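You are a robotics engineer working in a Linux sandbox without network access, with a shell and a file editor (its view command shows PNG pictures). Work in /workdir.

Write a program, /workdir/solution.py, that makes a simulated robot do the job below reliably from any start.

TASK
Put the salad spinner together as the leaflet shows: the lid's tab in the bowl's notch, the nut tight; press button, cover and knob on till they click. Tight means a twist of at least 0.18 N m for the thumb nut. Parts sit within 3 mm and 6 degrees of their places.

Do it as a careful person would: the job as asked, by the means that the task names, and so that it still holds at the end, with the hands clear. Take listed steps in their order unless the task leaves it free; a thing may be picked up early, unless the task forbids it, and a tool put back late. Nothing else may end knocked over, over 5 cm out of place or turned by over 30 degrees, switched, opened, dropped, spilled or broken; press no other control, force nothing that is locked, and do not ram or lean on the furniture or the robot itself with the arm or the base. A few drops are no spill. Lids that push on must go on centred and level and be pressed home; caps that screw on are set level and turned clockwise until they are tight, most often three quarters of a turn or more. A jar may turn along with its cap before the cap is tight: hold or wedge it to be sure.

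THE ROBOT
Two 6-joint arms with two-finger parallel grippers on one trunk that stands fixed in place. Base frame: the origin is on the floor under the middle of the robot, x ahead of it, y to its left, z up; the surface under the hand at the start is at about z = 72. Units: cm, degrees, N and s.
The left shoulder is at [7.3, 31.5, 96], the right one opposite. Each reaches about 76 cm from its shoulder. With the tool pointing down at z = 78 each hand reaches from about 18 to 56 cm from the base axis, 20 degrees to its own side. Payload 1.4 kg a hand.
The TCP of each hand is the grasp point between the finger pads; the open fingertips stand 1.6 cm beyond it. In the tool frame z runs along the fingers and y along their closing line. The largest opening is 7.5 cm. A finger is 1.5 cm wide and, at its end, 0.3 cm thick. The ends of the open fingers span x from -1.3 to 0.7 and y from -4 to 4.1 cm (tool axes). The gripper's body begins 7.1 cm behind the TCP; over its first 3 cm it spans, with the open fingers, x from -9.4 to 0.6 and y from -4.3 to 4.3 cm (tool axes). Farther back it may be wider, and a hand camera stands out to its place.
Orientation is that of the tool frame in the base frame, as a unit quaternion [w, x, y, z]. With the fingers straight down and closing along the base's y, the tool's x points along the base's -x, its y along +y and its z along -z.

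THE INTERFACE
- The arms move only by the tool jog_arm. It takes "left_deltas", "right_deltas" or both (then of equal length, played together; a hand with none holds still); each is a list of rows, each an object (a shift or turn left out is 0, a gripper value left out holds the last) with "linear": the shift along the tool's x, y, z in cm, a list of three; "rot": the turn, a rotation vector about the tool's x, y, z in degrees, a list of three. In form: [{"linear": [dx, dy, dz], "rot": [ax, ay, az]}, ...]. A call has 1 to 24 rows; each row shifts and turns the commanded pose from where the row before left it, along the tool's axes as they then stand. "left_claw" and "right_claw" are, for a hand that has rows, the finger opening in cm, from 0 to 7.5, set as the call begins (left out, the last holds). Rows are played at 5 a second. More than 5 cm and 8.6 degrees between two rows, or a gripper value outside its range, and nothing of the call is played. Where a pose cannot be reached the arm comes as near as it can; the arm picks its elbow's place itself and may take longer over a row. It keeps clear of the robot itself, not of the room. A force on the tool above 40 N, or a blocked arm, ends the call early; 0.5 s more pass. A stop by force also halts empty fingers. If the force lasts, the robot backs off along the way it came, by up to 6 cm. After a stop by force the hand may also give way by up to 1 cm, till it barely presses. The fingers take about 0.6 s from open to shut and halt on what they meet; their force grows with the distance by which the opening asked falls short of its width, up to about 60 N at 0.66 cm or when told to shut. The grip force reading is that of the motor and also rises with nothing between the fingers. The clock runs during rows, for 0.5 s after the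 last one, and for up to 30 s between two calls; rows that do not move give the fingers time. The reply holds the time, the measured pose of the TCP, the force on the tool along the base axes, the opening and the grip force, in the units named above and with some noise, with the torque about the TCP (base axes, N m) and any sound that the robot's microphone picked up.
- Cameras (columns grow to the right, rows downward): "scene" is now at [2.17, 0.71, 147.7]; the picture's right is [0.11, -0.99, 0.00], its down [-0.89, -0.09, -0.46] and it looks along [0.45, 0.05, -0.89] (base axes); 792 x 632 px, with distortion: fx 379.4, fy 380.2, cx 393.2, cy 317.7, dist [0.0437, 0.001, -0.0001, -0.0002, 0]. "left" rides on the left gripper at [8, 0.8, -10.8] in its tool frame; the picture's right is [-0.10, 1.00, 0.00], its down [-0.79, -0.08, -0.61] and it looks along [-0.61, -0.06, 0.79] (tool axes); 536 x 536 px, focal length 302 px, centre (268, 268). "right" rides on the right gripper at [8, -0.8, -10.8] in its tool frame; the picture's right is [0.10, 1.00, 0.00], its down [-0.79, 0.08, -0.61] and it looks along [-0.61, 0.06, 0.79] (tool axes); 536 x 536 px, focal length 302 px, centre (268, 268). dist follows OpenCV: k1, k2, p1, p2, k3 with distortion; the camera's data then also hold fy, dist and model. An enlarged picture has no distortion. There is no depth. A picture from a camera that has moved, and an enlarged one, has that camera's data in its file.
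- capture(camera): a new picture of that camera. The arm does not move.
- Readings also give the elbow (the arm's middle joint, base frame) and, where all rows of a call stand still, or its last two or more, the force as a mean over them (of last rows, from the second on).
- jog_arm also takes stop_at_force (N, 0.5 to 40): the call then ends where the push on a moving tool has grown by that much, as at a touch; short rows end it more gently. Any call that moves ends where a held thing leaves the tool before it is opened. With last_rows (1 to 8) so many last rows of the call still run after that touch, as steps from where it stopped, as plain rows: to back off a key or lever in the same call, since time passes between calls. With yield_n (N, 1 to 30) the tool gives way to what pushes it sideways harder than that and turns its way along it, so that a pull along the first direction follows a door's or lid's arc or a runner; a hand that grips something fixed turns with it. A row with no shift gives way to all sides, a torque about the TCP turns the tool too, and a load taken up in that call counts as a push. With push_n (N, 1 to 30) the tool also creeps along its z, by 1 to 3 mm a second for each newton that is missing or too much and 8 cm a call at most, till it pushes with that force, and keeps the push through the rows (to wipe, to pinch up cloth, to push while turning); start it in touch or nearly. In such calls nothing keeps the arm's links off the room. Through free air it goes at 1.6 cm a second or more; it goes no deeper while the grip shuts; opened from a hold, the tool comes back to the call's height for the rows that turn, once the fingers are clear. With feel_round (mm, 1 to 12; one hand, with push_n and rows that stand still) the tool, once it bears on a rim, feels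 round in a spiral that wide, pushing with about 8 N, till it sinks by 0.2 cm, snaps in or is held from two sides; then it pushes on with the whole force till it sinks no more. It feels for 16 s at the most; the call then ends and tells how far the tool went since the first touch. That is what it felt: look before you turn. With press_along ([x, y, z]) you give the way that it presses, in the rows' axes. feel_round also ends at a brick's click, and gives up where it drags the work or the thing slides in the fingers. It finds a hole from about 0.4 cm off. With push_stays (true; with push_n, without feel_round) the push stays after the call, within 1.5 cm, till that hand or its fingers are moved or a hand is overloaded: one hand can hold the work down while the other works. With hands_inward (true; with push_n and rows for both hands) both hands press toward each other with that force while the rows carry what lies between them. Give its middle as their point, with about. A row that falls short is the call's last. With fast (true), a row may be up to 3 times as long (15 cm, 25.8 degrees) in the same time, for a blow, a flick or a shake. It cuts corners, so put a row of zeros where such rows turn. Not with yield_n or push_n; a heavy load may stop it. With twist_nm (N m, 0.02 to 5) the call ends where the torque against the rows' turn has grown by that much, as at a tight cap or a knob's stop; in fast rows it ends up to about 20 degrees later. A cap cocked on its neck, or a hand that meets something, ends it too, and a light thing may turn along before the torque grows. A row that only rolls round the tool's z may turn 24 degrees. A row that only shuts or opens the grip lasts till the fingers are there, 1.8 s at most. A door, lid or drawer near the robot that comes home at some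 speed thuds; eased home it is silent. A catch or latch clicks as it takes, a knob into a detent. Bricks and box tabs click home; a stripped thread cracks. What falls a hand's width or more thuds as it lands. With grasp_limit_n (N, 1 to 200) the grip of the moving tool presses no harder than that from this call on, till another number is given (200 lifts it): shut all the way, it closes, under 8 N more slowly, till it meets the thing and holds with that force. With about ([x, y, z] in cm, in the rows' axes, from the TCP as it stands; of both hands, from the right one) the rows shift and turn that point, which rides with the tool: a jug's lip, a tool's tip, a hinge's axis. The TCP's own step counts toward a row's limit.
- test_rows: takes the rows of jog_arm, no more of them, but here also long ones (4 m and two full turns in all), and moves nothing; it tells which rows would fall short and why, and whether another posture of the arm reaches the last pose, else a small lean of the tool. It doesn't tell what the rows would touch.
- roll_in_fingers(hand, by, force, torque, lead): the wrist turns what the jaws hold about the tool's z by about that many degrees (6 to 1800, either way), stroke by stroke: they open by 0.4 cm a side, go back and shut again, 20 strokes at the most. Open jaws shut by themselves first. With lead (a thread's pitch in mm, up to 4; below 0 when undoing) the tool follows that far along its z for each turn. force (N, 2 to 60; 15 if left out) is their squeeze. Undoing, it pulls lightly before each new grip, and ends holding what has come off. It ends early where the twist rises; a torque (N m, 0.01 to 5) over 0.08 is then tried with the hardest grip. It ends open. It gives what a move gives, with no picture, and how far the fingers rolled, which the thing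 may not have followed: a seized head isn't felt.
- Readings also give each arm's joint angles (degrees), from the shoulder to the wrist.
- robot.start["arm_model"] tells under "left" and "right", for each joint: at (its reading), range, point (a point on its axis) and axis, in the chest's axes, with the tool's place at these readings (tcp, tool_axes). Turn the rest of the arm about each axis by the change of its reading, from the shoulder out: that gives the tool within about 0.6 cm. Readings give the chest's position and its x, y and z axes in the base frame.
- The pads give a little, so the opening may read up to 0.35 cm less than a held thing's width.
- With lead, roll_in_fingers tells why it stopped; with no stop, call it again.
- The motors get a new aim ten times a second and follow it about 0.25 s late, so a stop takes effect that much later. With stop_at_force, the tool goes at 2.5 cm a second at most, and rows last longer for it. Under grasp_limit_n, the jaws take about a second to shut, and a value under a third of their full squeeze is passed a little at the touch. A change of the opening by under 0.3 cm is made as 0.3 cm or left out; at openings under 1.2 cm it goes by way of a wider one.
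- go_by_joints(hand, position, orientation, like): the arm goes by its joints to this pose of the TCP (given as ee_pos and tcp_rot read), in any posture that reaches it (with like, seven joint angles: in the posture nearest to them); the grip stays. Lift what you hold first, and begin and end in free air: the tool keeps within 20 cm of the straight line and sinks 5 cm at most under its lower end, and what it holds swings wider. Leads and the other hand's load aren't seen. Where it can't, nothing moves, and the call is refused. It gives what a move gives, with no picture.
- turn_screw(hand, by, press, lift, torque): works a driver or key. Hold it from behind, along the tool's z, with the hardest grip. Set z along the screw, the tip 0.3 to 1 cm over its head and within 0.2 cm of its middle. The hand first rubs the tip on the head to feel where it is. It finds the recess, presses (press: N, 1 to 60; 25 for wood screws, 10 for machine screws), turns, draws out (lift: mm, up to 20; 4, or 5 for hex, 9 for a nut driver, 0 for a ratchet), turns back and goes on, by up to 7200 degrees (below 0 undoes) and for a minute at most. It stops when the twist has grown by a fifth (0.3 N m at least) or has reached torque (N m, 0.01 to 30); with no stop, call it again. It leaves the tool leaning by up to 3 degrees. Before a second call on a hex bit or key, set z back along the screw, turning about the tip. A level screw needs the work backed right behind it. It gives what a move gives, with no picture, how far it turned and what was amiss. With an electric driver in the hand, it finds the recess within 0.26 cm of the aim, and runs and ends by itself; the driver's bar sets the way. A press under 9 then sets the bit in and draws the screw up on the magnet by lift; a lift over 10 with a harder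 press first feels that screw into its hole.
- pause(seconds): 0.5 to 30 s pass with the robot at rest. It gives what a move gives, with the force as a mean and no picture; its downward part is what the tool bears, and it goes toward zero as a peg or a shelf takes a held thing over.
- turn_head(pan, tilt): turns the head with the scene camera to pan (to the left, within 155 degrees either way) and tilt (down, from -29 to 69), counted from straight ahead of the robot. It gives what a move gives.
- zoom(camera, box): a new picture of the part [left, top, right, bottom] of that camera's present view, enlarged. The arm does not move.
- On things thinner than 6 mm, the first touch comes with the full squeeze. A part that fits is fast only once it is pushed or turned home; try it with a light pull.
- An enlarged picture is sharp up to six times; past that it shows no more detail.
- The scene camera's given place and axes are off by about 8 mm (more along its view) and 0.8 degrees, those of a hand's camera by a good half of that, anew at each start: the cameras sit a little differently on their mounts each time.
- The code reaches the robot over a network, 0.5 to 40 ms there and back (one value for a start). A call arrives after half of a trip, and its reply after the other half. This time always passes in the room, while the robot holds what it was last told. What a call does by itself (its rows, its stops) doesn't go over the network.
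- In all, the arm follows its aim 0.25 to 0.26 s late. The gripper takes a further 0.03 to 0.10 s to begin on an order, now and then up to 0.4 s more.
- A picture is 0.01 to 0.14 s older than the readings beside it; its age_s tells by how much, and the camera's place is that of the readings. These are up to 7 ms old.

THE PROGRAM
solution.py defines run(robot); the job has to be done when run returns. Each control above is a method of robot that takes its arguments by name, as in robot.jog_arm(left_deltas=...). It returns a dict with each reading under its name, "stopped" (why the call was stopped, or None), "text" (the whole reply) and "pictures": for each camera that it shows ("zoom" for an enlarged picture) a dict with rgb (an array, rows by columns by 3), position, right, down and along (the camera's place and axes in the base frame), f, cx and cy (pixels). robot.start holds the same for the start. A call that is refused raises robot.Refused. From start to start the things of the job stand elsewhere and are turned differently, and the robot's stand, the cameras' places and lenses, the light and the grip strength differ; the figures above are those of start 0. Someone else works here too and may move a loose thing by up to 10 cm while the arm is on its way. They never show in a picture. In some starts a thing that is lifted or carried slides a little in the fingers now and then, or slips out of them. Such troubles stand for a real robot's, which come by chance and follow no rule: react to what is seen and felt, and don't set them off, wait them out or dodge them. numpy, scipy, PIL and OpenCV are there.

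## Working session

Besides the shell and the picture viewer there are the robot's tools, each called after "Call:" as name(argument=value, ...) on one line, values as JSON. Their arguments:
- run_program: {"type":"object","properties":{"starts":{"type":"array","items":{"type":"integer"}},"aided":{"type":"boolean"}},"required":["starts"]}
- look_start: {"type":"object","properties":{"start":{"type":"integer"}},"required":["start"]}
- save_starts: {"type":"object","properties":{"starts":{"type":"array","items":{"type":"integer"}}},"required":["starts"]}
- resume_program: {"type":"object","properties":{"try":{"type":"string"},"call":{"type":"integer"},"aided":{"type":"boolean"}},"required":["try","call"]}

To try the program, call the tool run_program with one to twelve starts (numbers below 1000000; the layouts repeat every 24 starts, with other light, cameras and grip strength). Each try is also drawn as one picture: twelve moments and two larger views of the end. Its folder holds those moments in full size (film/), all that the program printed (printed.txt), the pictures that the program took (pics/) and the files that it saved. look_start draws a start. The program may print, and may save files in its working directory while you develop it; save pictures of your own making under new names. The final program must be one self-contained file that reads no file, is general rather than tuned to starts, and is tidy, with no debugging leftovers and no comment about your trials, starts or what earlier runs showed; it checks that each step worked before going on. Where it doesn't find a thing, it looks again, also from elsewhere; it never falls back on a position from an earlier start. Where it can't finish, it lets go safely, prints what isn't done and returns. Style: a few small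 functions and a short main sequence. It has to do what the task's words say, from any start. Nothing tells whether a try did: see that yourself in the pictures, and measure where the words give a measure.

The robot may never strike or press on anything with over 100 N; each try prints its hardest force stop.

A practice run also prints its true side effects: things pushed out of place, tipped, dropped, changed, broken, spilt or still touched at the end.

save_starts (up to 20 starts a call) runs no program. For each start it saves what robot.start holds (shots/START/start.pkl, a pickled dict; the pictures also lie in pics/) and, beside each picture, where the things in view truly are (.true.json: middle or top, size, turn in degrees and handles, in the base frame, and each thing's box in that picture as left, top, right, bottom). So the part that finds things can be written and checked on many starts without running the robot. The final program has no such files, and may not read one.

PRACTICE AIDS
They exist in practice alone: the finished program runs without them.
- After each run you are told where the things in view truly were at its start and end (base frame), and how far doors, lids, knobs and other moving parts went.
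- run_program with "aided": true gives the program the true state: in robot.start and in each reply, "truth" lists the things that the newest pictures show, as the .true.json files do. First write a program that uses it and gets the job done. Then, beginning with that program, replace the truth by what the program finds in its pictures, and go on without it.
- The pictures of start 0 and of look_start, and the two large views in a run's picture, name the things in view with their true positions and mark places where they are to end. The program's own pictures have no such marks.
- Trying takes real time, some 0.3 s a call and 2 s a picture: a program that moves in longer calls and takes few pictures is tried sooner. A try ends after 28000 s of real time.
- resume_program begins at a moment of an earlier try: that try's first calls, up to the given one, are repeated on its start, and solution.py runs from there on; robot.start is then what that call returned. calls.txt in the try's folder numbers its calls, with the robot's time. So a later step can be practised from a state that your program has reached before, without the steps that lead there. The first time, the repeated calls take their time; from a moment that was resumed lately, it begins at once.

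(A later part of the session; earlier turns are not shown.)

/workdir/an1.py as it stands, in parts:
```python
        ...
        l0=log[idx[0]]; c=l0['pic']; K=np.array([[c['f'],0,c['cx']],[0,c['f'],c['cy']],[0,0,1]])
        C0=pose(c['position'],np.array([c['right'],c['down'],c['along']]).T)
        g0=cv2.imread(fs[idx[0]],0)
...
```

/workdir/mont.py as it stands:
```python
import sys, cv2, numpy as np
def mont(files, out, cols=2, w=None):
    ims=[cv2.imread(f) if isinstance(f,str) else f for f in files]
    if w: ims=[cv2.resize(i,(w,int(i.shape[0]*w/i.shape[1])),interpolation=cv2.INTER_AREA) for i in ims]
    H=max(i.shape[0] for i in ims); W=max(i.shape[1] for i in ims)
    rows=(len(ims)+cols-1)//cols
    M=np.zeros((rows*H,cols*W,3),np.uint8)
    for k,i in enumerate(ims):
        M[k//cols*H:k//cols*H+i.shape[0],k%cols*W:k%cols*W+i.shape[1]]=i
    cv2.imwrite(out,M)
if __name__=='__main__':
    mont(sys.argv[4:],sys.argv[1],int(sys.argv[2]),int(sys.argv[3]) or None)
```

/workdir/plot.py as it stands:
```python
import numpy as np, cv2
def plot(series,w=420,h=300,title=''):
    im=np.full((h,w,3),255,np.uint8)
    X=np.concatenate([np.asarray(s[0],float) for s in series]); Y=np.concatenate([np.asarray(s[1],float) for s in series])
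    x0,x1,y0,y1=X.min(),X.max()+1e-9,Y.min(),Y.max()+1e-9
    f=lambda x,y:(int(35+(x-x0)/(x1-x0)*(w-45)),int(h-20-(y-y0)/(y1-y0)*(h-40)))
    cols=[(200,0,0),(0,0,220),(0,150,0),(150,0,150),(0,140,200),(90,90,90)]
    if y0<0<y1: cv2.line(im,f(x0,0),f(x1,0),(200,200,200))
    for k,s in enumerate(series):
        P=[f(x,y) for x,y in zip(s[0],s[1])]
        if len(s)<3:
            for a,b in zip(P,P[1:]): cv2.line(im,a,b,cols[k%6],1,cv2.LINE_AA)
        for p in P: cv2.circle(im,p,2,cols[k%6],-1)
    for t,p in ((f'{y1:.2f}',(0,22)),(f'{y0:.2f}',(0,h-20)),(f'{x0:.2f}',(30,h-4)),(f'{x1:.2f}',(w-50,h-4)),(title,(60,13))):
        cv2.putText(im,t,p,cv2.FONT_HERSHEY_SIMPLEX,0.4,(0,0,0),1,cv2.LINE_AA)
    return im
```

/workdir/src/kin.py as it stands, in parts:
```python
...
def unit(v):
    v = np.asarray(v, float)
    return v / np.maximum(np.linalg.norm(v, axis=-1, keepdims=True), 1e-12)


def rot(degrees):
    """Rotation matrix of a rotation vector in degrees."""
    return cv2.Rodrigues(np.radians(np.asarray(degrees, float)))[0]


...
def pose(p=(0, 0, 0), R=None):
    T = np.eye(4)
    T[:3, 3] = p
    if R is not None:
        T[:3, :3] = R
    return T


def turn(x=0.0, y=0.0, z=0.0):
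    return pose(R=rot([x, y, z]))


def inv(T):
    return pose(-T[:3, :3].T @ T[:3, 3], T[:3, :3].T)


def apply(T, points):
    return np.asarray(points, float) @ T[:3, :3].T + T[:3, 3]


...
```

View /workdir/v/a.png

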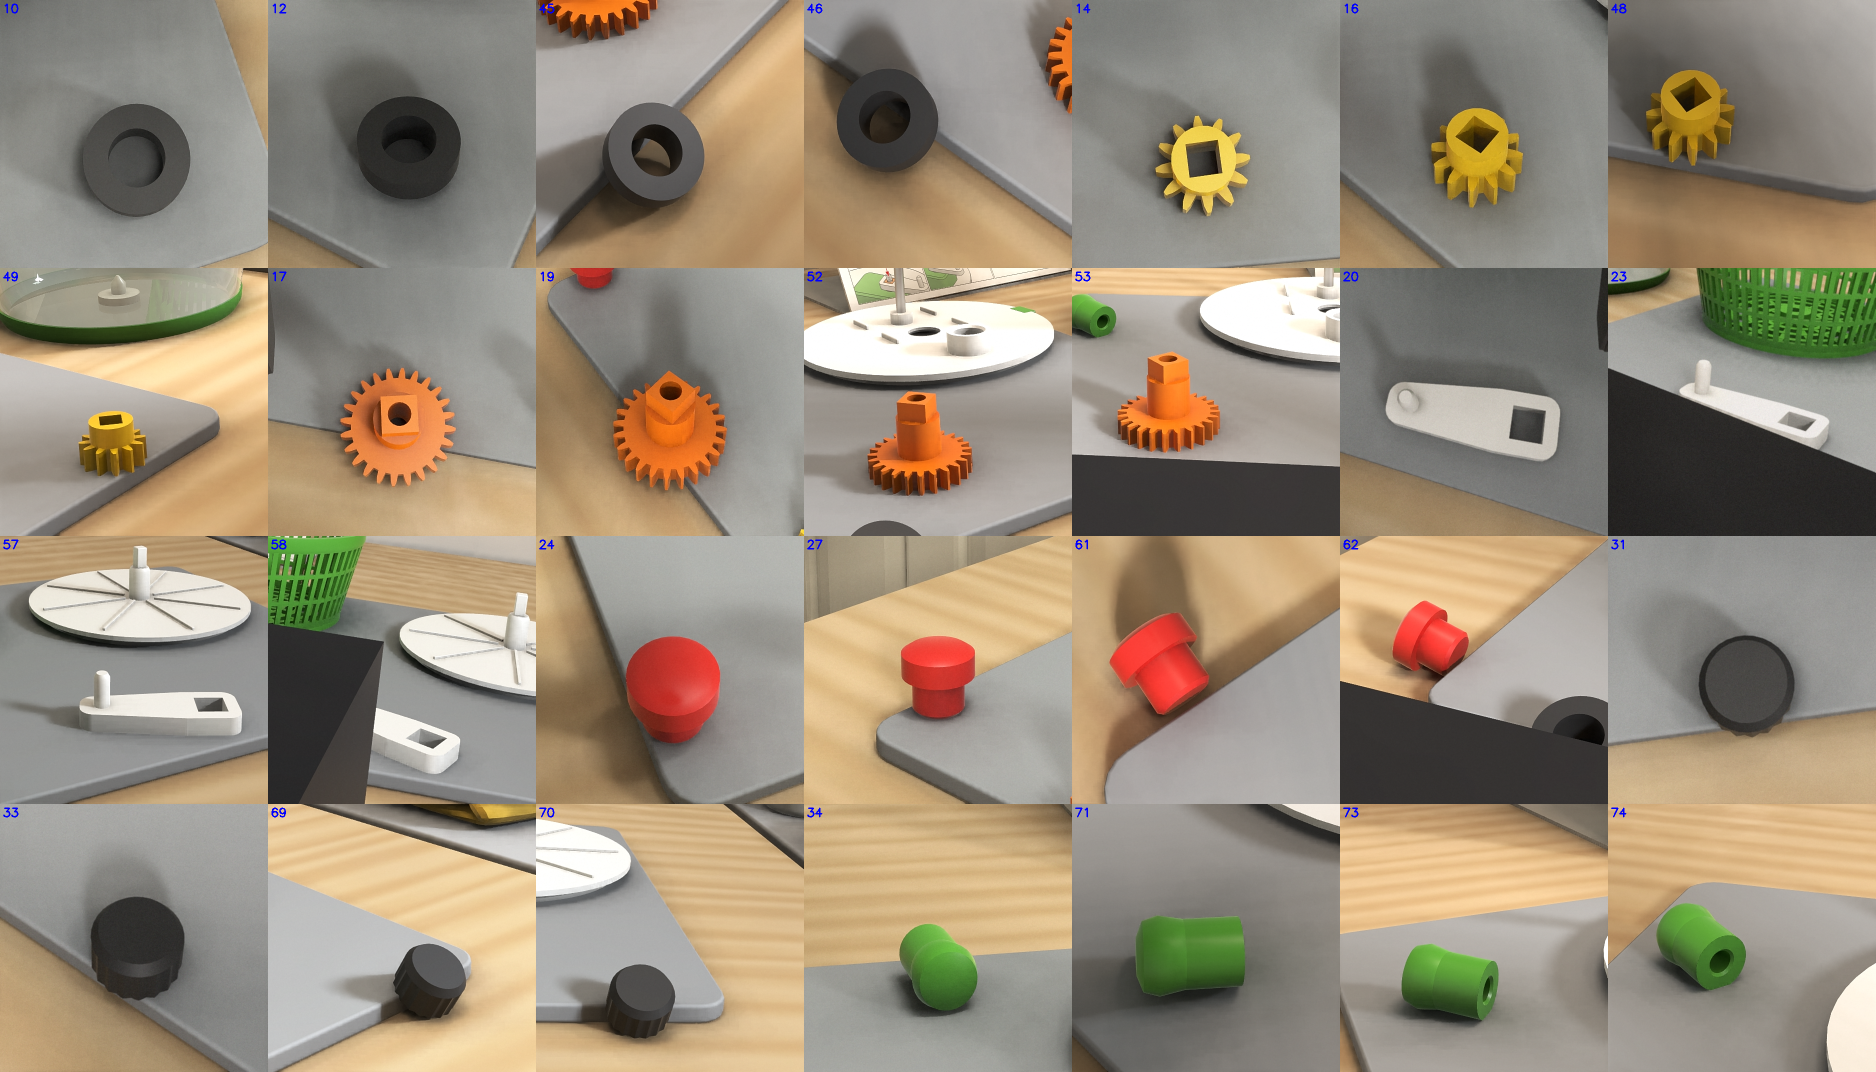

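```bash
cd /workdir; cat > src/vis.py <<'EOF'


# ---------------------------------------------------------------- shapes and edge fitting

class Shape:
    """Solids given as lofts (rings x points x 3, bottom up, anticlockwise), with their edges."""

    def __init__(self, *lofts):
        self.lofts = lofts
        ends, normals, triangles = [], [], []
        for loft in lofts:
            a = np.concatenate([loft[:1] * 0 + loft[0].mean(0), loft, loft[-1:] * 0 + loft[-1].mean(0)])
            b = np.roll(a, -1, axis=1)
            n = unit(np.cross(b[1:] - a[:-1], a[1:] - b[:-1]))
            ends += [np.stack([a[1:-1], b[1:-1]], 2), np.stack([a[1:-2], a[2:-1]], 2)]
            normals += [np.stack([n[:-1], n[1:]], 2), np.stack([np.roll(n, 1, axis=1), n], 2)[1:-1]]
            triangles += [np.stack([a[1:-1], b[1:-1], b[2:]], 2), np.stack([a[:-2], b[1:-1], a[1:-1]], 2)]
        self.ends = np.concatenate([e.reshape(-1, 2, 3) for e in ends])
        self.normals = np.concatenate([n.reshape(-1, 2, 3) for n in normals])
        self.triangles = np.concatenate([t.reshape(-1, 3, 3) for t in triangles])
        self.sharp = (self.normals[:, 0] * self.normals[:, 1]).sum(1) < 0.82
        self.points = np.concatenate([loft.reshape(-1, 3) for loft in lofts])
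        self.middle = (self.points.min(0) + self.points.max(0)) / 2
        self.radius = np.linalg.norm(self.points - self.middle, axis=1).max()


def loft(*rings, at=(0, 0)):
    """Rings are pairs of a flat outline and its height."""
    return np.array([np.c_[np.add(outline, at), np.full(len(outline), z)] for outline, z in rings])


def circle(radius, n=40):
    a = np.arange(n) * 2 * np.pi / n
    return np.reshape(radius, (-1, 1)) * np.c_[np.cos(a), np.sin(a)]


def lathe(*profile, at=(0, 0), n=40):
    return loft(*[(circle(r, n), z) for r, z in profile], at=at)


def prism(outline, bottom, top, at=(0, 0)):
    return loft((outline, bottom), (outline, top), at=at)


def oblong(length, width, corner=0.0):
    signs = np.array([[1, 1], [-1, 1], [-1, -1], [1, -1]])
    centres = signs * [length / 2 - corner, width / 2 - corner]
    if not corner:
        return centres
    arcs = circle(corner, 24)
    return np.concatenate([c + np.roll(arcs, -6 * k, axis=0)[:7] for k, c in enumerate(centres)])


def cog(teeth, flank, phase=0.0):
    """Outline of a gear; the flank lists (radius, half width) from root to tip."""
    half = [(r, np.arcsin(w / r)) for r, w in flank]
    tooth = np.array([(r, -a) for r, a in half] + half[::-1])
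    a = (np.arange(teeth)[:, None] * 2 * np.pi / teeth + tooth[:, 1] + np.radians(phase)).ravel()
    return np.tile(tooth[:, 0], teeth)[:, None] * np.c_[np.cos(a), np.sin(a)]


class View:
    """A picture without distortion, and the pose of its camera."""

    def __init__(self, picture, camera=None):
        self.rgb = np.ascontiguousarray(picture['rgb'])
        self.f, self.centre = picture['f'], np.array([picture['cx'], picture['cy']]) - 0.5
        self.size = np.array(self.rgb.shape[1::-1])
        self.camera = camera_pose(picture) if camera is None else camera
        self.eye = self.camera[:3, 3]
        self.smooth = cv2.GaussianBlur(self.rgb.astype(np.float32), (0, 0), 0.8)

    def project(self, points):
        p = (points - self.eye) @ self.camera[:3, :3]
        depth = np.maximum(p[..., 2], 0.5)
        return p[..., :2] / depth[..., None] * self.f + self.centre, depth

    def ray(self, pixel):
        return unit(self.camera[:3, :3] @ np.r_[(pixel - self.centre) / self.f, 1])

    def at_height(self, pixel, z):
        ray = self.ray(pixel)
        return self.eye + ray * (z - self.eye[2]) / min(ray[2], -0.02)

    def sample(self, pixels):
        xy = pixels.astype(np.float32)
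        return cv2.remap(self.smooth, xy[..., 0], xy[..., 1], cv2.INTER_LINEAR, borderMode=cv2.BORDER_REPLICATE)


def camera_pose(picture):
    axes = np.array([picture['right'], picture['down'], picture['along']], float).T
    return pose(picture['position'], Rotation.from_matrix(axes).as_matrix())


def cross2(a, b):
    return a[..., 0] * b[..., 1] - a[..., 1] * b[..., 0]


def hidden(view, points, triangles):
    """Which points lie behind any of the triangles."""
    uv, depth = view.project(points)
    corners, depths = view.project(triangles)
    area = cross2(corners[:, 1] - corners[:, 0], corners[:, 2] - corners[:, 0])
    corners, depths, area = corners[area < -1e-6], depths[area < -1e-6], area[area < -1e-6]
    low, high = corners.min(1), corners.max(1)
    u, v = uv[:, :1], uv[:, 1:]
    i, j = np.nonzero((u >= low[:, 0]) & (u <= high[:, 0]) & (v >= low[:, 1]) & (v <= high[:, 1]))
    d = corners[j] - uv[i, None]
    share = cross2(d[:, [1, 2, 0]], d[:, [2, 0, 1]]) / area[j, None]
    covered = (share >= 0).all(1) & ((share / depths[j]).sum(1) * (depth[i] - 0.02) > 1)
    return np.bincount(i[covered], minlength=len(points)) > 0


def outline(view, shape, T, blockers=(), count=700):
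    """Points of the shape's creases and contours that the view shows, and their directions."""
    eye = apply(inv(T), view.eye)
    facing = (shape.normals * (eye - shape.ends[:, :1])).sum(2) > 0
    edges = np.nonzero((facing[:, 0] != facing[:, 1]) | (shape.sharp & facing.any(1)))[0]
    uv = view.project(apply(T, shape.ends[edges]))[0]
    near = ((uv.max(1) > 0) & (uv.min(1) < view.size)).all(1)
    length = np.minimum(np.linalg.norm(uv[:, 1] - uv[:, 0], axis=1), 400) * near + 1e-9
    total = np.cumsum(length)
    steps = np.arange(0.5, count) * total[-1] / count
    k = np.searchsorted(total, steps)
    edges, share = edges[k], (total[k] - steps) / length[k]
    along = shape.ends[edges, 1] - shape.ends[edges, 0]
    points = shape.ends[edges, 0] + along * share[:, None]
    lifted = apply(T, points + 0.012 * unit(shape.normals[edges].sum(1)))
    uv = view.project(lifted)[0]
    seen = ((uv > 3) & (uv < view.size - 4)).all(1)
    for body, place in [*blockers, (shape, T)]:
        seen[seen] = ~hidden(view, lifted[seen], apply(place, body.triangles))
    return points[seen], unit(along[seen])


def edge_offsets(view, points, along, reach):
    """For each point: the edge's normal in the picture, the way to the likeliest edge, its clarity."""
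    uv = view.project(points)[0]
    tangent = unit(view.project(points + 0.01 * along)[0] - uv)
    normal = tangent[:, ::-1] * [1, -1]
    step = max(0.7, reach / 10)
    way = np.arange(-int(2.5 * reach / step) - 3, int(2.5 * reach / step) + 4) * step
    line = uv[:, None] + way[:, None] * normal[:, None]
    sides = [view.sample(line + k * (1.5 + step) * tangent[:, None]) for k in (-1, 0, 1)]
    colour = sum(sides) / 3
    rise = np.linalg.norm(colour[:, 2:] - colour[:, :-2], axis=2) / (2 * step) ** 0.6
    slant = np.linalg.norm(sides[2] - sides[0], axis=2)[:, 2:-2] / (2 * step) ** 0.6
    before, peak, after = rise[:, :-2], rise[:, 1:-1], rise[:, 2:]
    contrast = np.maximum(peak - 0.4 * slant, 0) / (1.2 + 0.012 * colour[:, 2:-2].mean(2))
    clarity = contrast ** 2 / (contrast ** 2 + 1) * ((peak > before) & (peak >= after))
    way = way[2:-2] + 0.5 * step * (after - before) / np.maximum(2 * peak - before - after, 1e-6)
    best = np.argmax(clarity * np.exp(-0.5 * (way / reach) ** 2), axis=1)
    rows = np.arange(len(uv))
    return normal, np.where(clarity[rows, best] > 0, way[rows, best], 0), clarity[rows, best]


def pixel_slopes(view, points, normal, pivot):
    """How far the points move along their normals for a shift, and a turn about the pivot."""
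    p = (points - view.eye) @ view.camera[:3, :3]
    g = np.c_[normal, -(normal * p[:, :2]).sum(1) / p[:, 2]] * (view.f / p[:, 2:]) @ view.camera[:3, :3].T
    return np.c_[g, np.cross(points - pivot, g) * np.radians(1)]


def nudged(T, step, pivot):
    return pose(pivot + step[:3], rot(step[3:])) @ pose(-pivot) @ T


def fit(view, shape, T, blockers=(), reach=(12, 6, 3, 1.5), doubt=(1.0, 10.0), count=700):
    """Draw the pose onto the picture's edges. Gives the pose and the share of edges that match.

    The doubt (cm, degrees) tells how far the first pose may be off."""
    stiffness = np.repeat(1 / np.square(doubt), 3)
    gone, score = np.zeros(6), 0.0
    for span in reach:
        local, along = outline(view, shape, T, blockers, count)
        if len(local) < 12:
            return T, 0.0
        for _ in range(3):
            points, pivot = apply(T, local), apply(T, shape.middle)
            normal, way, clarity = edge_offsets(view, points, along @ T[:3, :3].T, span)
            slopes, step = pixel_slopes(view, points, normal, pivot), np.zeros(6)
            for scale in (span, 0.6 * span, 0.35 * span):
                weight = clarity / (1 + ((way - slopes @ step) / scale) ** 2) ** 2 / (2 * span) ** 2
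                step = np.linalg.solve(slopes.T @ (slopes * weight[:, None]) + np.diag(stiffness),
                                       slopes.T @ (weight * way) - stiffness * gone)
            T, gone = nudged(T, step, pivot), gone + step
        score = np.mean(clarity * np.exp(-0.5 * ((way - slopes @ step) / (0.6 * span)) ** 2))
    return T, float(score)
EOF
cat > src/params.py <<'EOF'
# parametric models for shape calibration (development only)
def gear_outline(n,r0,r1,r2,w0,w1,w2,ph): return cog(n,[(r0,w0),(r1,w1),(r2,w2)],ph)
M={}
M['bearing bush']=(dict(R=1.6,r=0.83,h=0.9,rs=1.15,hs=0.5),['R'],lambda p:Shape(lathe((p['rs'],0),(p['rs'],p['hs'])),lathe((p['R'],p['hs']),(p['R'],p['hs']+p['h'])),lathe((p['r'],p['hs']+p['h']-0.2),(p['r'],p['hs']+p['h']))))
M['small gear']=(dict(r0=0.88,r1=1.12,r2=1.3,w0=0.16,w1=0.11,w2=0.045,ph=0,h=0.9,H=1.7,R=0.85,s=0.92),['H'],lambda p:Shape(prism(gear_outline(NS,p['r0'],p['r1'],p['r2'],p['w0'],p['w1'],p['w2'],p['ph']),0,p['h']),lathe((p['R'],p['h']),(p['R'],p['H'])),prism(oblong(p['s'],p['s']),p['H']-0.2,p['H'])))
M['large gear']=(dict(r0=2.03,r1=2.25,r2=2.45,w0=0.16,w1=0.11,w2=0.045,ph=0,h=0.8,H=3.5,R=0.95,s=1.3,h2=2.6,r=0.4),['H'],lambda p:Shape(prism(gear_outline(NL,p['r0'],p['r1'],p['r2'],p['w0'],p['w1'],p['w2'],p['ph']),0,p['h']),lathe((p['R'],p['h']),(p['R'],p['h2'])),prism(oblong(p['s'],p['s']),p['h2'],p['H']),lathe((p['r'],p['H']-0.2),(p['r'],p['H']))))
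NS,NL=13,26
EOF
cat > dev.py <<'EOF'
import pickle,sys,glob,json,time,os
_src=lambda *n:exec(compile(''.join(open(f'/workdir/src/{k}.py').read() for k in n),'src','exec'),globals())
_src('kin','vis')
from mont import mont
from plot import plot
np.set_printoptions(precision=2,suppress=True,linewidth=200)
def draw(view,items,blockers=(),k=1.0,txt=None,flip=False,gain=1.0):
    im=cv2.resize(np.clip(view.rgb[:,:,::-1]*float(gain),0,255).astype(np.uint8),None,fx=k,fy=k,interpolation=cv2.INTER_CUBIC if k>1 else cv2.INTER_AREA)
    for n,(sh,T) in enumerate(items):
        P,_=outline(view,sh,T,[x for m,x in enumerate(items) if m!=n]+list(blockers),900)
        for u in (view.project(apply(T,P))[0]+0.5)*k-0.5: cv2.circle(im,(int(u[0]*16),int(u[1]*16)),10,[(255,0,0),(255,0,255),(255,255,0),(0,0,255)][n%4],-1,cv2.LINE_AA,4)
    if flip: im=im[::-1,::-1].copy()
    if txt: cv2.putText(im,txt,(3,14),0,0.45,(0,0,0),3); cv2.putText(im,txt,(3,14),0,0.45,(255,255,255),1)
    return im
EOF
python3 - <<'EOF'
from dev import *
L=pickle.load(open('runs/006_start1/log.pkl','rb'))+pickle.load(open('runs/006_start19/log.pkl','rb'))
def im(i,c=None,k=1):
    x=L[i]['pic']['rgb'][::-1,::-1,::-1].copy()
    if c: x=cv2.resize(x[c[1]-c[2]:c[1]+c[2],c[0]-c[2]:c[0]+c[2]],(536,536),interpolation=cv2.INTER_CUBIC)
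    cv2.putText(x,str(i),(5,25),0,0.8,(255,0,0),2); return x
mont([im(14,(262,330,120)),im(17,(260,320,135)),im(52,(235,350,135)),im(20),im(71,(235,305,140)),im(28),im(9),im(3),im(37)],'v/a.png',3)
EOF
```

```text
(no output)
```

View /workdir/v/a.png

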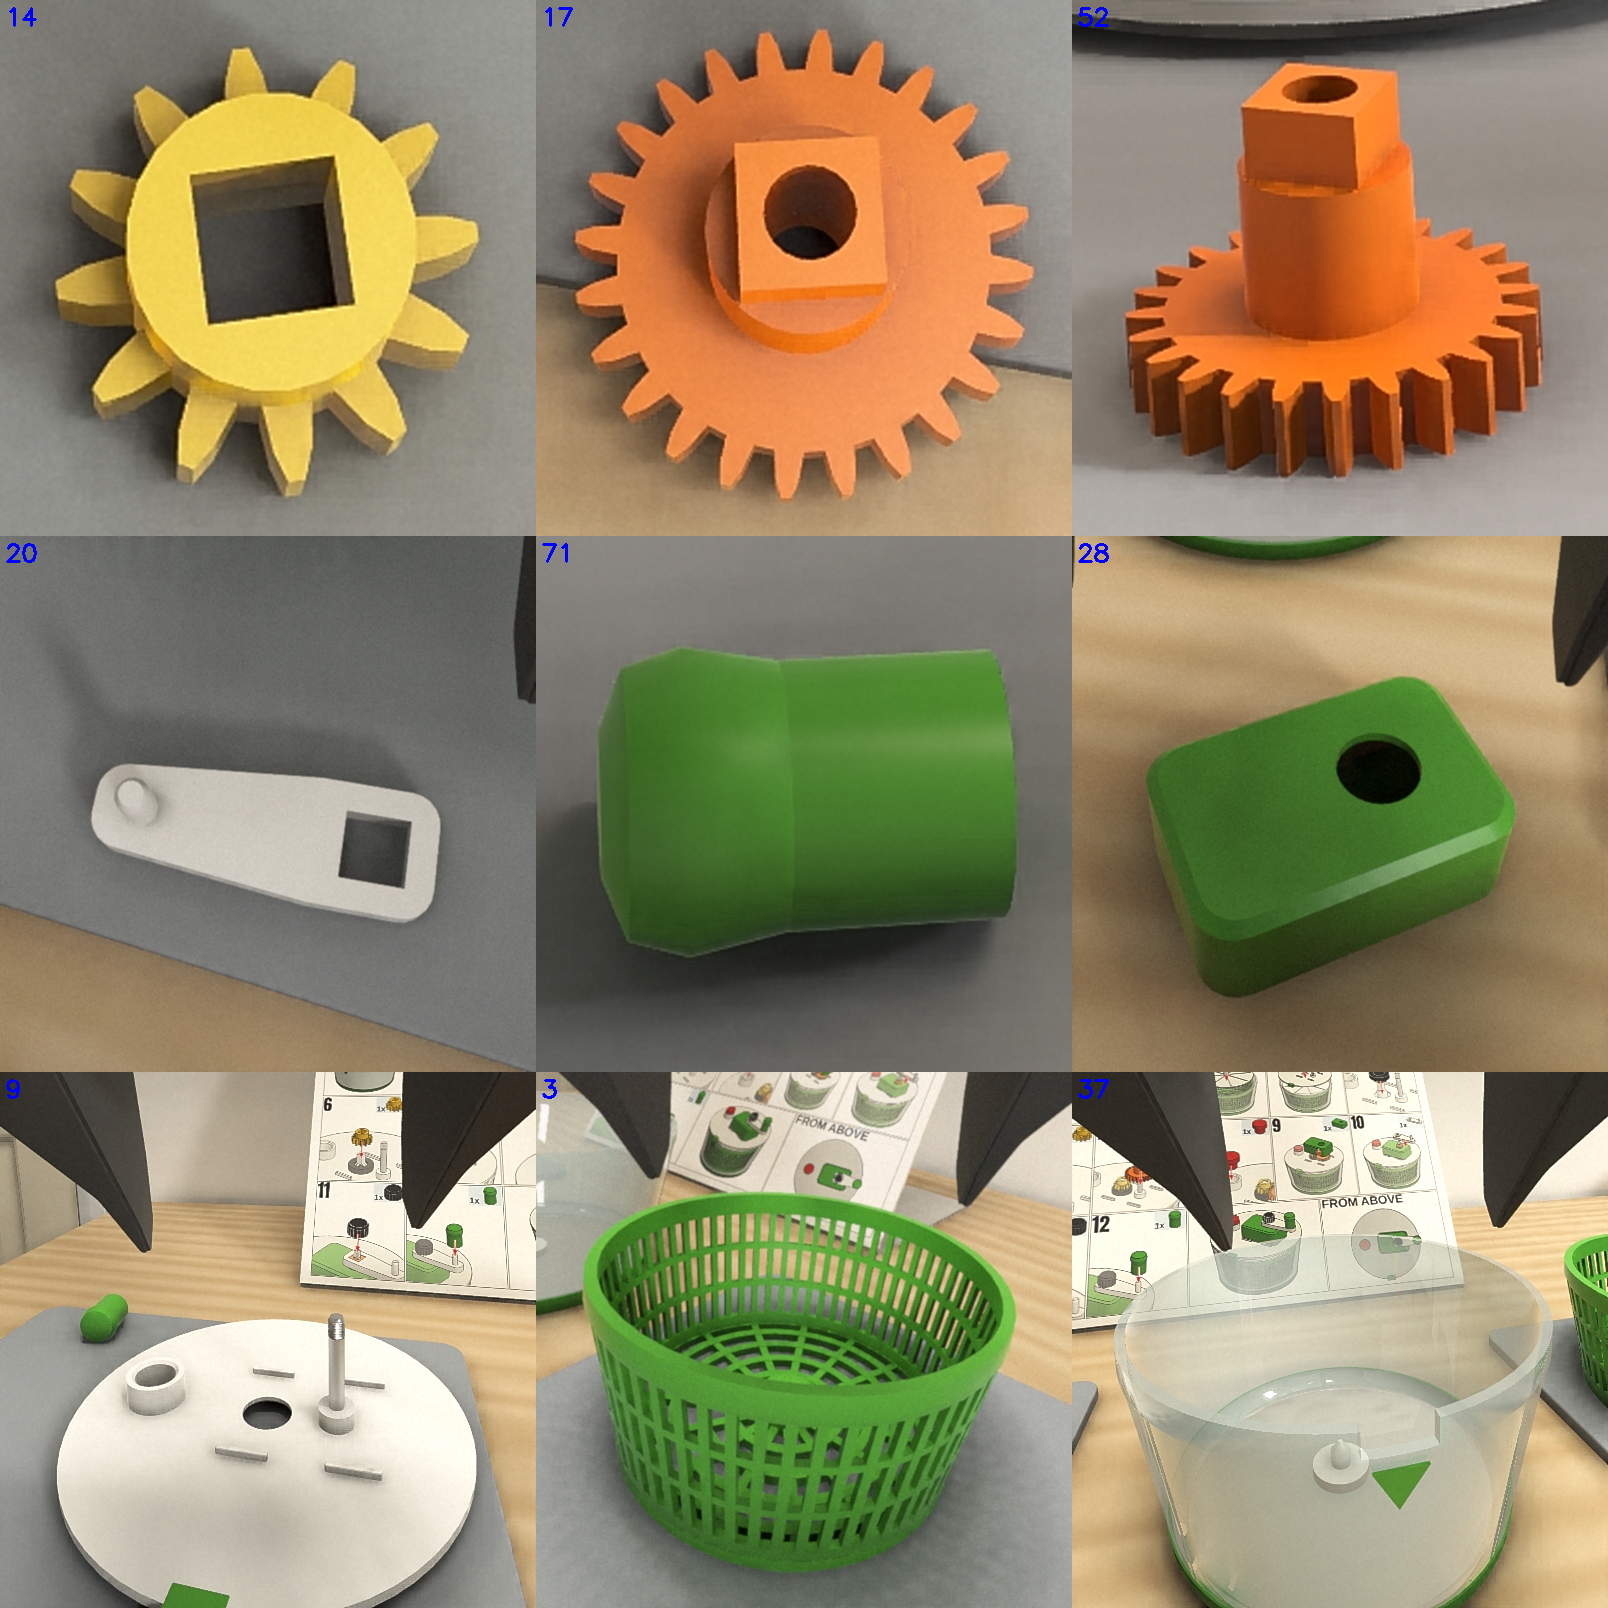

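```bash
cd /workdir; cat >> src/vis.py <<'EOF'


def edge_maps(view, shrink, liking=None):
    """Clarity of edges in a shrunken picture, one spread map for each of eight directions."""
    small = cv2.resize(view.smooth, None, fx=1 / shrink, fy=1 / shrink, interpolation=cv2.INTER_AREA)
    gx, gy = cv2.Sobel(small, -1, 1, 0) / 4, cv2.Sobel(small, -1, 0, 1) / 4
    xx, yy, xy = (gx * gx).sum(2), (gy * gy).sum(2), (gx * gy).sum(2)
    clarity = (xx + yy) / (xx + yy + (3 + 0.08 * small.mean(2)) ** 2)
    if liking is not None:
        clarity *= cv2.dilate(cv2.resize(liking.astype(np.float32), small.shape[1::-1]), np.ones((3, 3)))
    angle = np.arctan2(2 * xy, xx - yy)
    maps = [clarity * np.maximum(np.cos(angle - k * np.pi / 4), 0) ** 2 for k in range(8)]
    return np.array([cv2.GaussianBlur(cv2.dilate(m.astype(np.float32), np.ones((3, 3))), (0, 0), 1.0) for m in maps])


def search(view, shape, guesses, slack, liking=None, blockers=(), keep=5, doubt=(1.5, 15.0)):
    """Slide each guess up to slack (cm) across the picture, and fit the best. Gives (score, pose), best first."""
    depth = view.project(apply(guesses[0], shape.middle))[1]
    shrink = max(1.5, shape.radius * view.f / depth / 30)
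    span = int(slack * view.f / depth / shrink) + 1
    maps = np.pad(edge_maps(view, shrink, liking), ((0, 0), (span, span + 2), (span, span + 2)))
    windows = np.lib.stride_tricks.sliding_window_view(maps, (2 * span + 1, 2 * span + 1), axis=(1, 2))
    found = []
    for T in guesses:
        local, along = outline(view, shape, T, blockers, 160)
        if len(local) < 10:
            continue
        points = apply(T, local)
        uv = view.project(points)[0]
        way = view.project(points + 0.01 * along @ T[:3, :3].T)[0] - uv
        direction = np.round(np.arctan2(way[:, 0], -way[:, 1]) * 8 / np.pi).astype(int) % 8
        u, v = (uv / shrink).astype(int).T
        scores = windows[direction, v, u].mean(0)
        down, right = np.array(np.unravel_index(scores.argmax(), scores.shape)) - span
        found.append((scores.max(), pose(view.camera[:3, :2] @ [right, down] * shrink * depth / view.f) @ T))
    found.sort(key=lambda item: -item[0])
    reach = np.geomspace(2.5 * shrink, 1.8, 4)
    fits = [fit(view, shape, T, blockers, reach, doubt, 350)[::-1] for _, T in found[:keep]]
    return sorted(fits, key=lambda item: -item[0])
EOF
cat > src/params.py <<'EOF'
# parametric models for shape calibration (development only): name -> (params, fixed, builder)
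class NS_:
    def __init__(s,d): s.__dict__.update(d)
def teeth(n,p): return cog(n,[(p.r0,p.w0),(p.r1,p.w1),(p.r2,p.w2)])
def crank_outline(p):
    a=circle(1,24)
    half=np.concatenate([[p.x1-p.c1,p.w1-p.c1]+p.c1*a[:7]+np.c_[np.zeros(7),np.zeros(7)],[[p.xm,p.w0]],[p.x0+p.c0,p.w0-p.c0]+p.c0*a[6:13]])
    return np.concatenate([half,half[::-1]*[1,-1]])
M={}
M['bearing bush']=(dict(R=1.6,r=0.83,H=1.4,rs=1.15,hs=0.4),['R','H'],lambda p:Shape(lathe((p.rs,0),(p.rs,p.hs)),lathe((p.R,p.hs),(p.R,p.H)),lathe((p.r,p.H-0.2),(p.r,p.H))))
M['small gear']=(dict(r0=0.86,r1=1.12,r2=1.3,w0=0.15,w1=0.12,w2=0.045,h=0.9,H=1.7,R=0.85,s=0.87),['H','r1'],lambda p:Shape(prism(teeth(12,p),0,p.h),lathe((p.R,p.h),(p.R,p.H)),prism(oblong(p.s,p.s),p.H-0.2,p.H)))
M['large gear']=(dict(r0=2.03,r1=2.25,r2=2.45,w0=0.15,w1=0.12,w2=0.045,h=0.8,H=3.5,R=0.9,s=1.25,h2=2.7,r=0.4),['H','r1'],lambda p:Shape(prism(teeth(24,p),0,p.h),lathe((p.R,p.h),(p.R,p.h2)),prism(oblong(p.s,p.s),p.h2,p.H),lathe((p.r,p.H-0.2),(p.r,p.H))))
M['crank arm']=(dict(x0=-1.4,x1=6.6,w0=1.4,w1=0.95,c0=0.7,c1=0.7,xm=1.3,h=0.9,s=1.4,xp=5.6,rp=0.4,H=2.6,ch=0.15),['x1'],lambda p:Shape(prism(crank_outline(p),0,p.h),prism(oblong(p.s,p.s),p.h-0.2,p.h),lathe((p.rp,p.h),(p.rp,p.H-p.ch),(p.rp-p.ch,p.H),at=(p.xp,0),n=24)))
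M['brake button']=(dict(R=1.4,r=1.0,h=1.3,h2=2.2,H=2.5,ch=0.12,rt=0.7,h3=2.43),['R','rt','H'],lambda p:Shape(lathe((p.r-p.ch,0),(p.r,p.ch),(p.r,p.h)),lathe((p.R,p.h),(p.R,p.h2),(p.rt,p.h3),(0.01,p.H))))
M['gear cover']=(dict(L=8.7,W=5.8,c=1.0,H=3.2,ch=0.25,cz=0.25,xh=1.5,r=1.05),['L'],lambda p:Shape(loft((oblong(p.L,p.W,p.c),0),(oblong(p.L,p.W,p.c),p.H-p.cz),(oblong(p.L-2*p.ch,p.W-2*p.ch,p.c-p.ch),p.H)),lathe((p.r,p.H-0.2),(p.r,p.H),at=(p.xh,0))))
M['thumb nut']=(dict(R=1.25,H=1.5,ch=0.15,cz=0.2,R0=1.28),['H'],lambda p:Shape(lathe((p.R0,0),(p.R,p.H-p.cz),(p.R-p.ch,p.H))))
M['crank knob']=(dict(r=1.08,h1=1.8,R=1.25,h2=2.6,r3=1.05,h3=3.1,r4=0.5,H=3.3,rh=0.52),['H'],lambda p:Shape(lathe((p.r,0),(p.r,p.h1),(p.R,p.h2),(p.r3,p.h3),(p.r4,p.H)),lathe((p.rh,0),(p.rh,0.2))))
M['drive plate']=(dict(R=8.45,t=0.3,r=0.75,h=2.6,s=0.8,H=4.0,a=1.2,b=7.7,w=0.16,hr=0.15,ch=0.15),['R'],lambda p:Shape(lathe((p.R,-p.t),(p.R,0),n=72),lathe((p.r,0),(p.r,p.h-p.ch),(p.r-p.ch,p.h)),prism(oblong(p.s,p.s),p.h,p.H),*[prism((oblong(p.b-p.a,p.w)+[(p.a+p.b)/2,0])@rot([0,0,45*k])[:2,:2],0,p.hr) for k in range(8)]))
M['spinner lid']=(dict(R=9.7,t=0.3,rh=1.2,xa=3.3,rb=0.9,hb=1.0,ra=0.35,H=5.7,ch=0.12,xb=-6.0,Rb=1.5,Rbi=1.15,Hb=1.5,x1=-0.8,x2=4.0,yr=3.1,lr=2.3,wr=0.25,hr=0.3,tw=2.0,t0=9.0,t1=10.1,tz0=-0.8,tz1=0.1),['R'],
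  lambda p:Shape(lathe((p.R,-p.t),(p.R,0),n=72),lathe((p.rh,-0.2),(p.rh,0)),lathe((p.rb,0),(p.rb,p.hb),at=(p.xa,0)),lathe((p.ra,p.hb),(p.ra,p.H-p.ch),(p.ra-p.ch,p.H),at=(p.xa,0),n=24),
  lathe((p.Rb,0),(p.Rb,p.Hb),at=(p.xb,0)),lathe((p.Rbi,p.Hb-0.2),(p.Rbi,p.Hb),at=(p.xb,0)),*[prism(oblong(p.lr,p.wr),0,p.hr,at=(x,y)) for x in(p.x1,p.x2) for y in(-p.yr,p.yr)],prism(oblong(p.tw,p.t1-p.t0),p.tz0,p.tz1,at=(0,-(p.t0+p.t1)/2))))
M['spinner basket']=(dict(R=8.45,H=7.4,Ri=8.0,hr=0.6,r0=7.0,R2=8.2),['R'],lambda p:Shape(lathe((p.r0,0),(p.R2,p.H-p.hr),(p.R,p.H-p.hr),(p.R,p.H),(p.Ri,p.H),(p.r0-0.4,0.3),n=72)))
M['spinner bowl']=(dict(R=9.4,H=9.8,Ri=9.0,rf=8.2,hf=0.6,rp=1.3,zp=1.2),['R'],lambda p:Shape(lathe((p.rf,0),(p.rf,p.hf),n=72),lathe((p.Ri,p.H-0.01),(p.R,p.H-0.01),(p.R,p.H),(p.Ri,p.H),n=72)))
ORIGIN={'crank arm':(-2.6,0,-1.3),'spinner lid':(0,0.2,-2.45),'drive plate':(0,0,-1.55)}
def build(n,d=None): return M[n][2](NS_(d or M[n][0]))
EOF
cat > calib.py <<'EOF'
from dev import *
import dev
exec(open('src/params.py').read())
def bundle(name,obs,d,fixed,spans=(8,5,3,2,1.5,1.5)):
    keys=[k for k in d if k not in fixed]; d0=dict(d)
    for span in spans:
        sh=build(name,d); dsh=[]
        for k in keys:
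            e=dict(d); e[k]+=1e-3; dsh.append((build(name,e).ends-sh.ends)/1e-3)
        dsh=np.array(dsh); n=len(keys); H=np.zeros((n+6*len(obs),)*2); rows=[]
        for i,o in enumerate(obs):
            o['T'],o['s']=fit(o['view'],sh,o['T'],o.get('bl',()),reach=(span,),doubt=(1,5))
            v,T=o['view'],o['T']; P,al=outline(v,sh,T,o.get('bl',()),1500)
            if len(P)<20: continue
            a=sh.ends[:,0]; b=sh.ends[:,1]-a; bb=(b*b).sum(1)+1e-12
            t=np.clip((P@b.T-(a*b).sum(1))/bb,0,1); dist=(P*P).sum(1)[:,None]-2*P@a.T+(a*a).sum(1)-2*t*(P@b.T-(a*b).sum(1))+t*t*bb
            e=dist.argmin(1); t=t[np.arange(len(P)),e][None,:,None]
            dP=(dsh[:,e,0]*(1-t)+dsh[:,e,1]*t)@T[:3,:3].T
            W=apply(T,P); nr,way,cl=edge_offsets(v,W,al@T[:3,:3].T,span); S=pixel_slopes(v,W,nr,apply(T,sh.middle))
            J=np.zeros((len(P),len(H))); J[:,:n]=(dP*S[None,:,:3]).sum(2).T; J[:,n+6*i:n+6*i+6]=S; rows.append((J,way,cl))
        J,way,cl=[np.concatenate(x) for x in zip(*rows)]; x=np.zeros(len(H)); pr=np.r_[np.full(n,1/0.1**2),np.tile([1,1,1,.05,.05,.05],len(obs))]
        for sc in (span,span*.6,span*.5):
            w=cl/(1+((way-J@x)/sc)**2)**2/span**2; H=J.T@(J*w[:,None])+np.diag(pr); x=np.linalg.solve(H,J.T@(w*way))
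        for k,dx in zip(keys,x): d[k]+=dx
        for i,o in enumerate(obs): o['T']=nudged(o['T'],x[n+6*i:n+6*i+6],apply(o['T'],sh.middle))
    sd=np.sqrt(np.diag(np.linalg.inv(H)))[:n]
    print(name,' '.join(f'{k}={d[k]:.3f}'+(f'({s:.2f})' if s>0.02 else '') for k,s in zip(keys,sd)),'| fixed',{k:d[k] for k in fixed},'scores',np.array([o['s'] for o in obs]))
    return d
if __name__=='__main__':
    L=pickle.load(open('runs/006_start1/log.pkl','rb'))+pickle.load(open('runs/006_start19/log.pkl','rb'))
    ims=[]; out={}
    for name in sys.argv[1:] or M:
        d,fixed,_=M[name]; d=dict(d); sh=build(name); obs=[]; t0=time.time()
        for i,l in enumerate(L):
            if l['name']!=name or i in(23,58,62,75,76): continue
            t=l['truth']; v=View(l['pic']); o=pose(ORIGIN.get(name,(0,0,-t['size'][2]/2)))
            G=[pose(t['centre'])@turn(z=t.get('yaw',-90))@o] if not t.get('tilt') else [pose(t['centre'])@turn(z=a)@turn(y=t['tilt'])@turn(z=t['yaw']-a)@o for a in range(0,360,20)]
            G=[pose((np.array(t['centre'])-v.eye)*s)@g for g in G for s in (-0.05,0,0.05)]
            s,T=search(v,sh,G,3.0 if sh.radius<6 else 4)[0]; obs.append(dict(view=v,T=T,i=i))
        d=bundle(name,obs,d,fixed); out[name]=(d,[(o['i'],o['T']) for o in obs])
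        ims+=[draw(o['view'],[(build(name,d),o['T'])],k=0.5,flip=True,txt=f"{o['i']} {o['s']:.2f}") for o in obs]
    pickle.dump(out,open('v/calib.pkl','wb')); mont(ims[:42],'v/a.png',7); 
    if len(ims)>42: mont(ims[42:],'v/b.png',7)
EOF
time python3 calib.py
```

```text
bearing bush r=0.853 rs=1.063 hs=0.598 | fixed {'R': 1.6, 'H': 1.4} scores [0.87 0.92 0.86 0.91 0.93 0.94 0.57]
small gear r0=0.880 r2=1.323 w0=0.155 w1=0.125 w2=0.054 h=0.899 R=0.880 s=0.886 | fixed {'H': 1.7, 'r1': 1.12} scores [0.88 0.85 0.79 0.87 0.84 0.85]
large gear r0=1.997 r2=2.443 w0=0.154 w1=0.124 w2=0.053 h=0.888 R=1.023 s=1.399 h2=2.625 r=0.443 | fixed {'H': 3.5, 'r1': 2.25} scores [0.29 0.77 0.75 0.38 0.75 0.8  0.79]
crank arm x0=-1.407 w0=1.402 w1=0.970 c0=0.698 c1=0.720 xm=1.402 h=0.900 s=1.497 xp=5.489 rp=0.397 H=2.595 ch=0.118 | fixed {'x1': 6.6} scores [0.84 0.87 0.86 0.81 0.89 0.86 0.89]
brake button r=1.000 h=1.424 h2=2.312 ch=0.153 h3=2.484 | fixed {'R': 1.4, 'rt': 0.7, 'H': 2.5} scores [0.93 0.95 0.2  0.81 0.81 0.86 0.8 ]
gear cover W=5.802 c=1.128 H=3.209 ch=0.301 cz=0.318 xh=1.412 r=1.123 | fixed {'L': 8.7} scores [0.84 0.83 0.93 0.92 0.87 0.82 0.29]
thumb nut R=1.317 ch=0.201 cz=0.305 R0=1.301 | fixed {'H': 1.5} scores [0.87 0.76 0.69 0.82 0.8  0.85 0.82]
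crank knob r=1.092 h1=1.795 R=1.244 h2=2.595 r3=1.094 h3=3.093 r4=0.573 rh=0.549 | fixed {'H': 3.3} scores [0.88 0.84 0.87 0.84 0.9  0.85]
drive plate t=0.291 r=0.770 h=2.593 s=0.777 H=3.985(0.02) a=1.207(0.03) b=7.777(0.02) w=0.028 hr=0.134 ch=0.005 | fixed {'R': 8.45} scores [0.73 0.73 0.67 0.73]
spinner lid t=0.401 rh=1.224 xa=3.460 rb=0.894 hb=0.843 ra=0.373 H=5.475 ch=0.088 xb=-5.995 Rb=1.504 Rbi=1.199 Hb=1.402 x1=-0.398 x2=4.230(0.04) yr=3.114 lr=2.361(0.02) wr=0.191 hr=0.326 tw=2.003 t0=8.934 t1=10.077 tz0=-0.809(0.10) tz1=-0.011 | fixed {'R': 9.7} scores [0.83 0.84 0.84 0.86 0.72 0.76]
spinner basket H=7.377 Ri=7.988 hr=0.580 r0=7.055 R2=8.202 | fixed {'R': 8.45} scores [0.82 0.83 0.64 0.69 0.45 0.44]
spinner bowl H=9.945(0.04) Ri=9.000(0.10) rf=8.208 hf=0.792(0.03) rp=1.300(0.10) zp=1.200(0.10) | fixed {'R': 9.4} scores [0.69 0.47]
real	0m30.451s
user	0m45.633s
sys	0m2.745s
```

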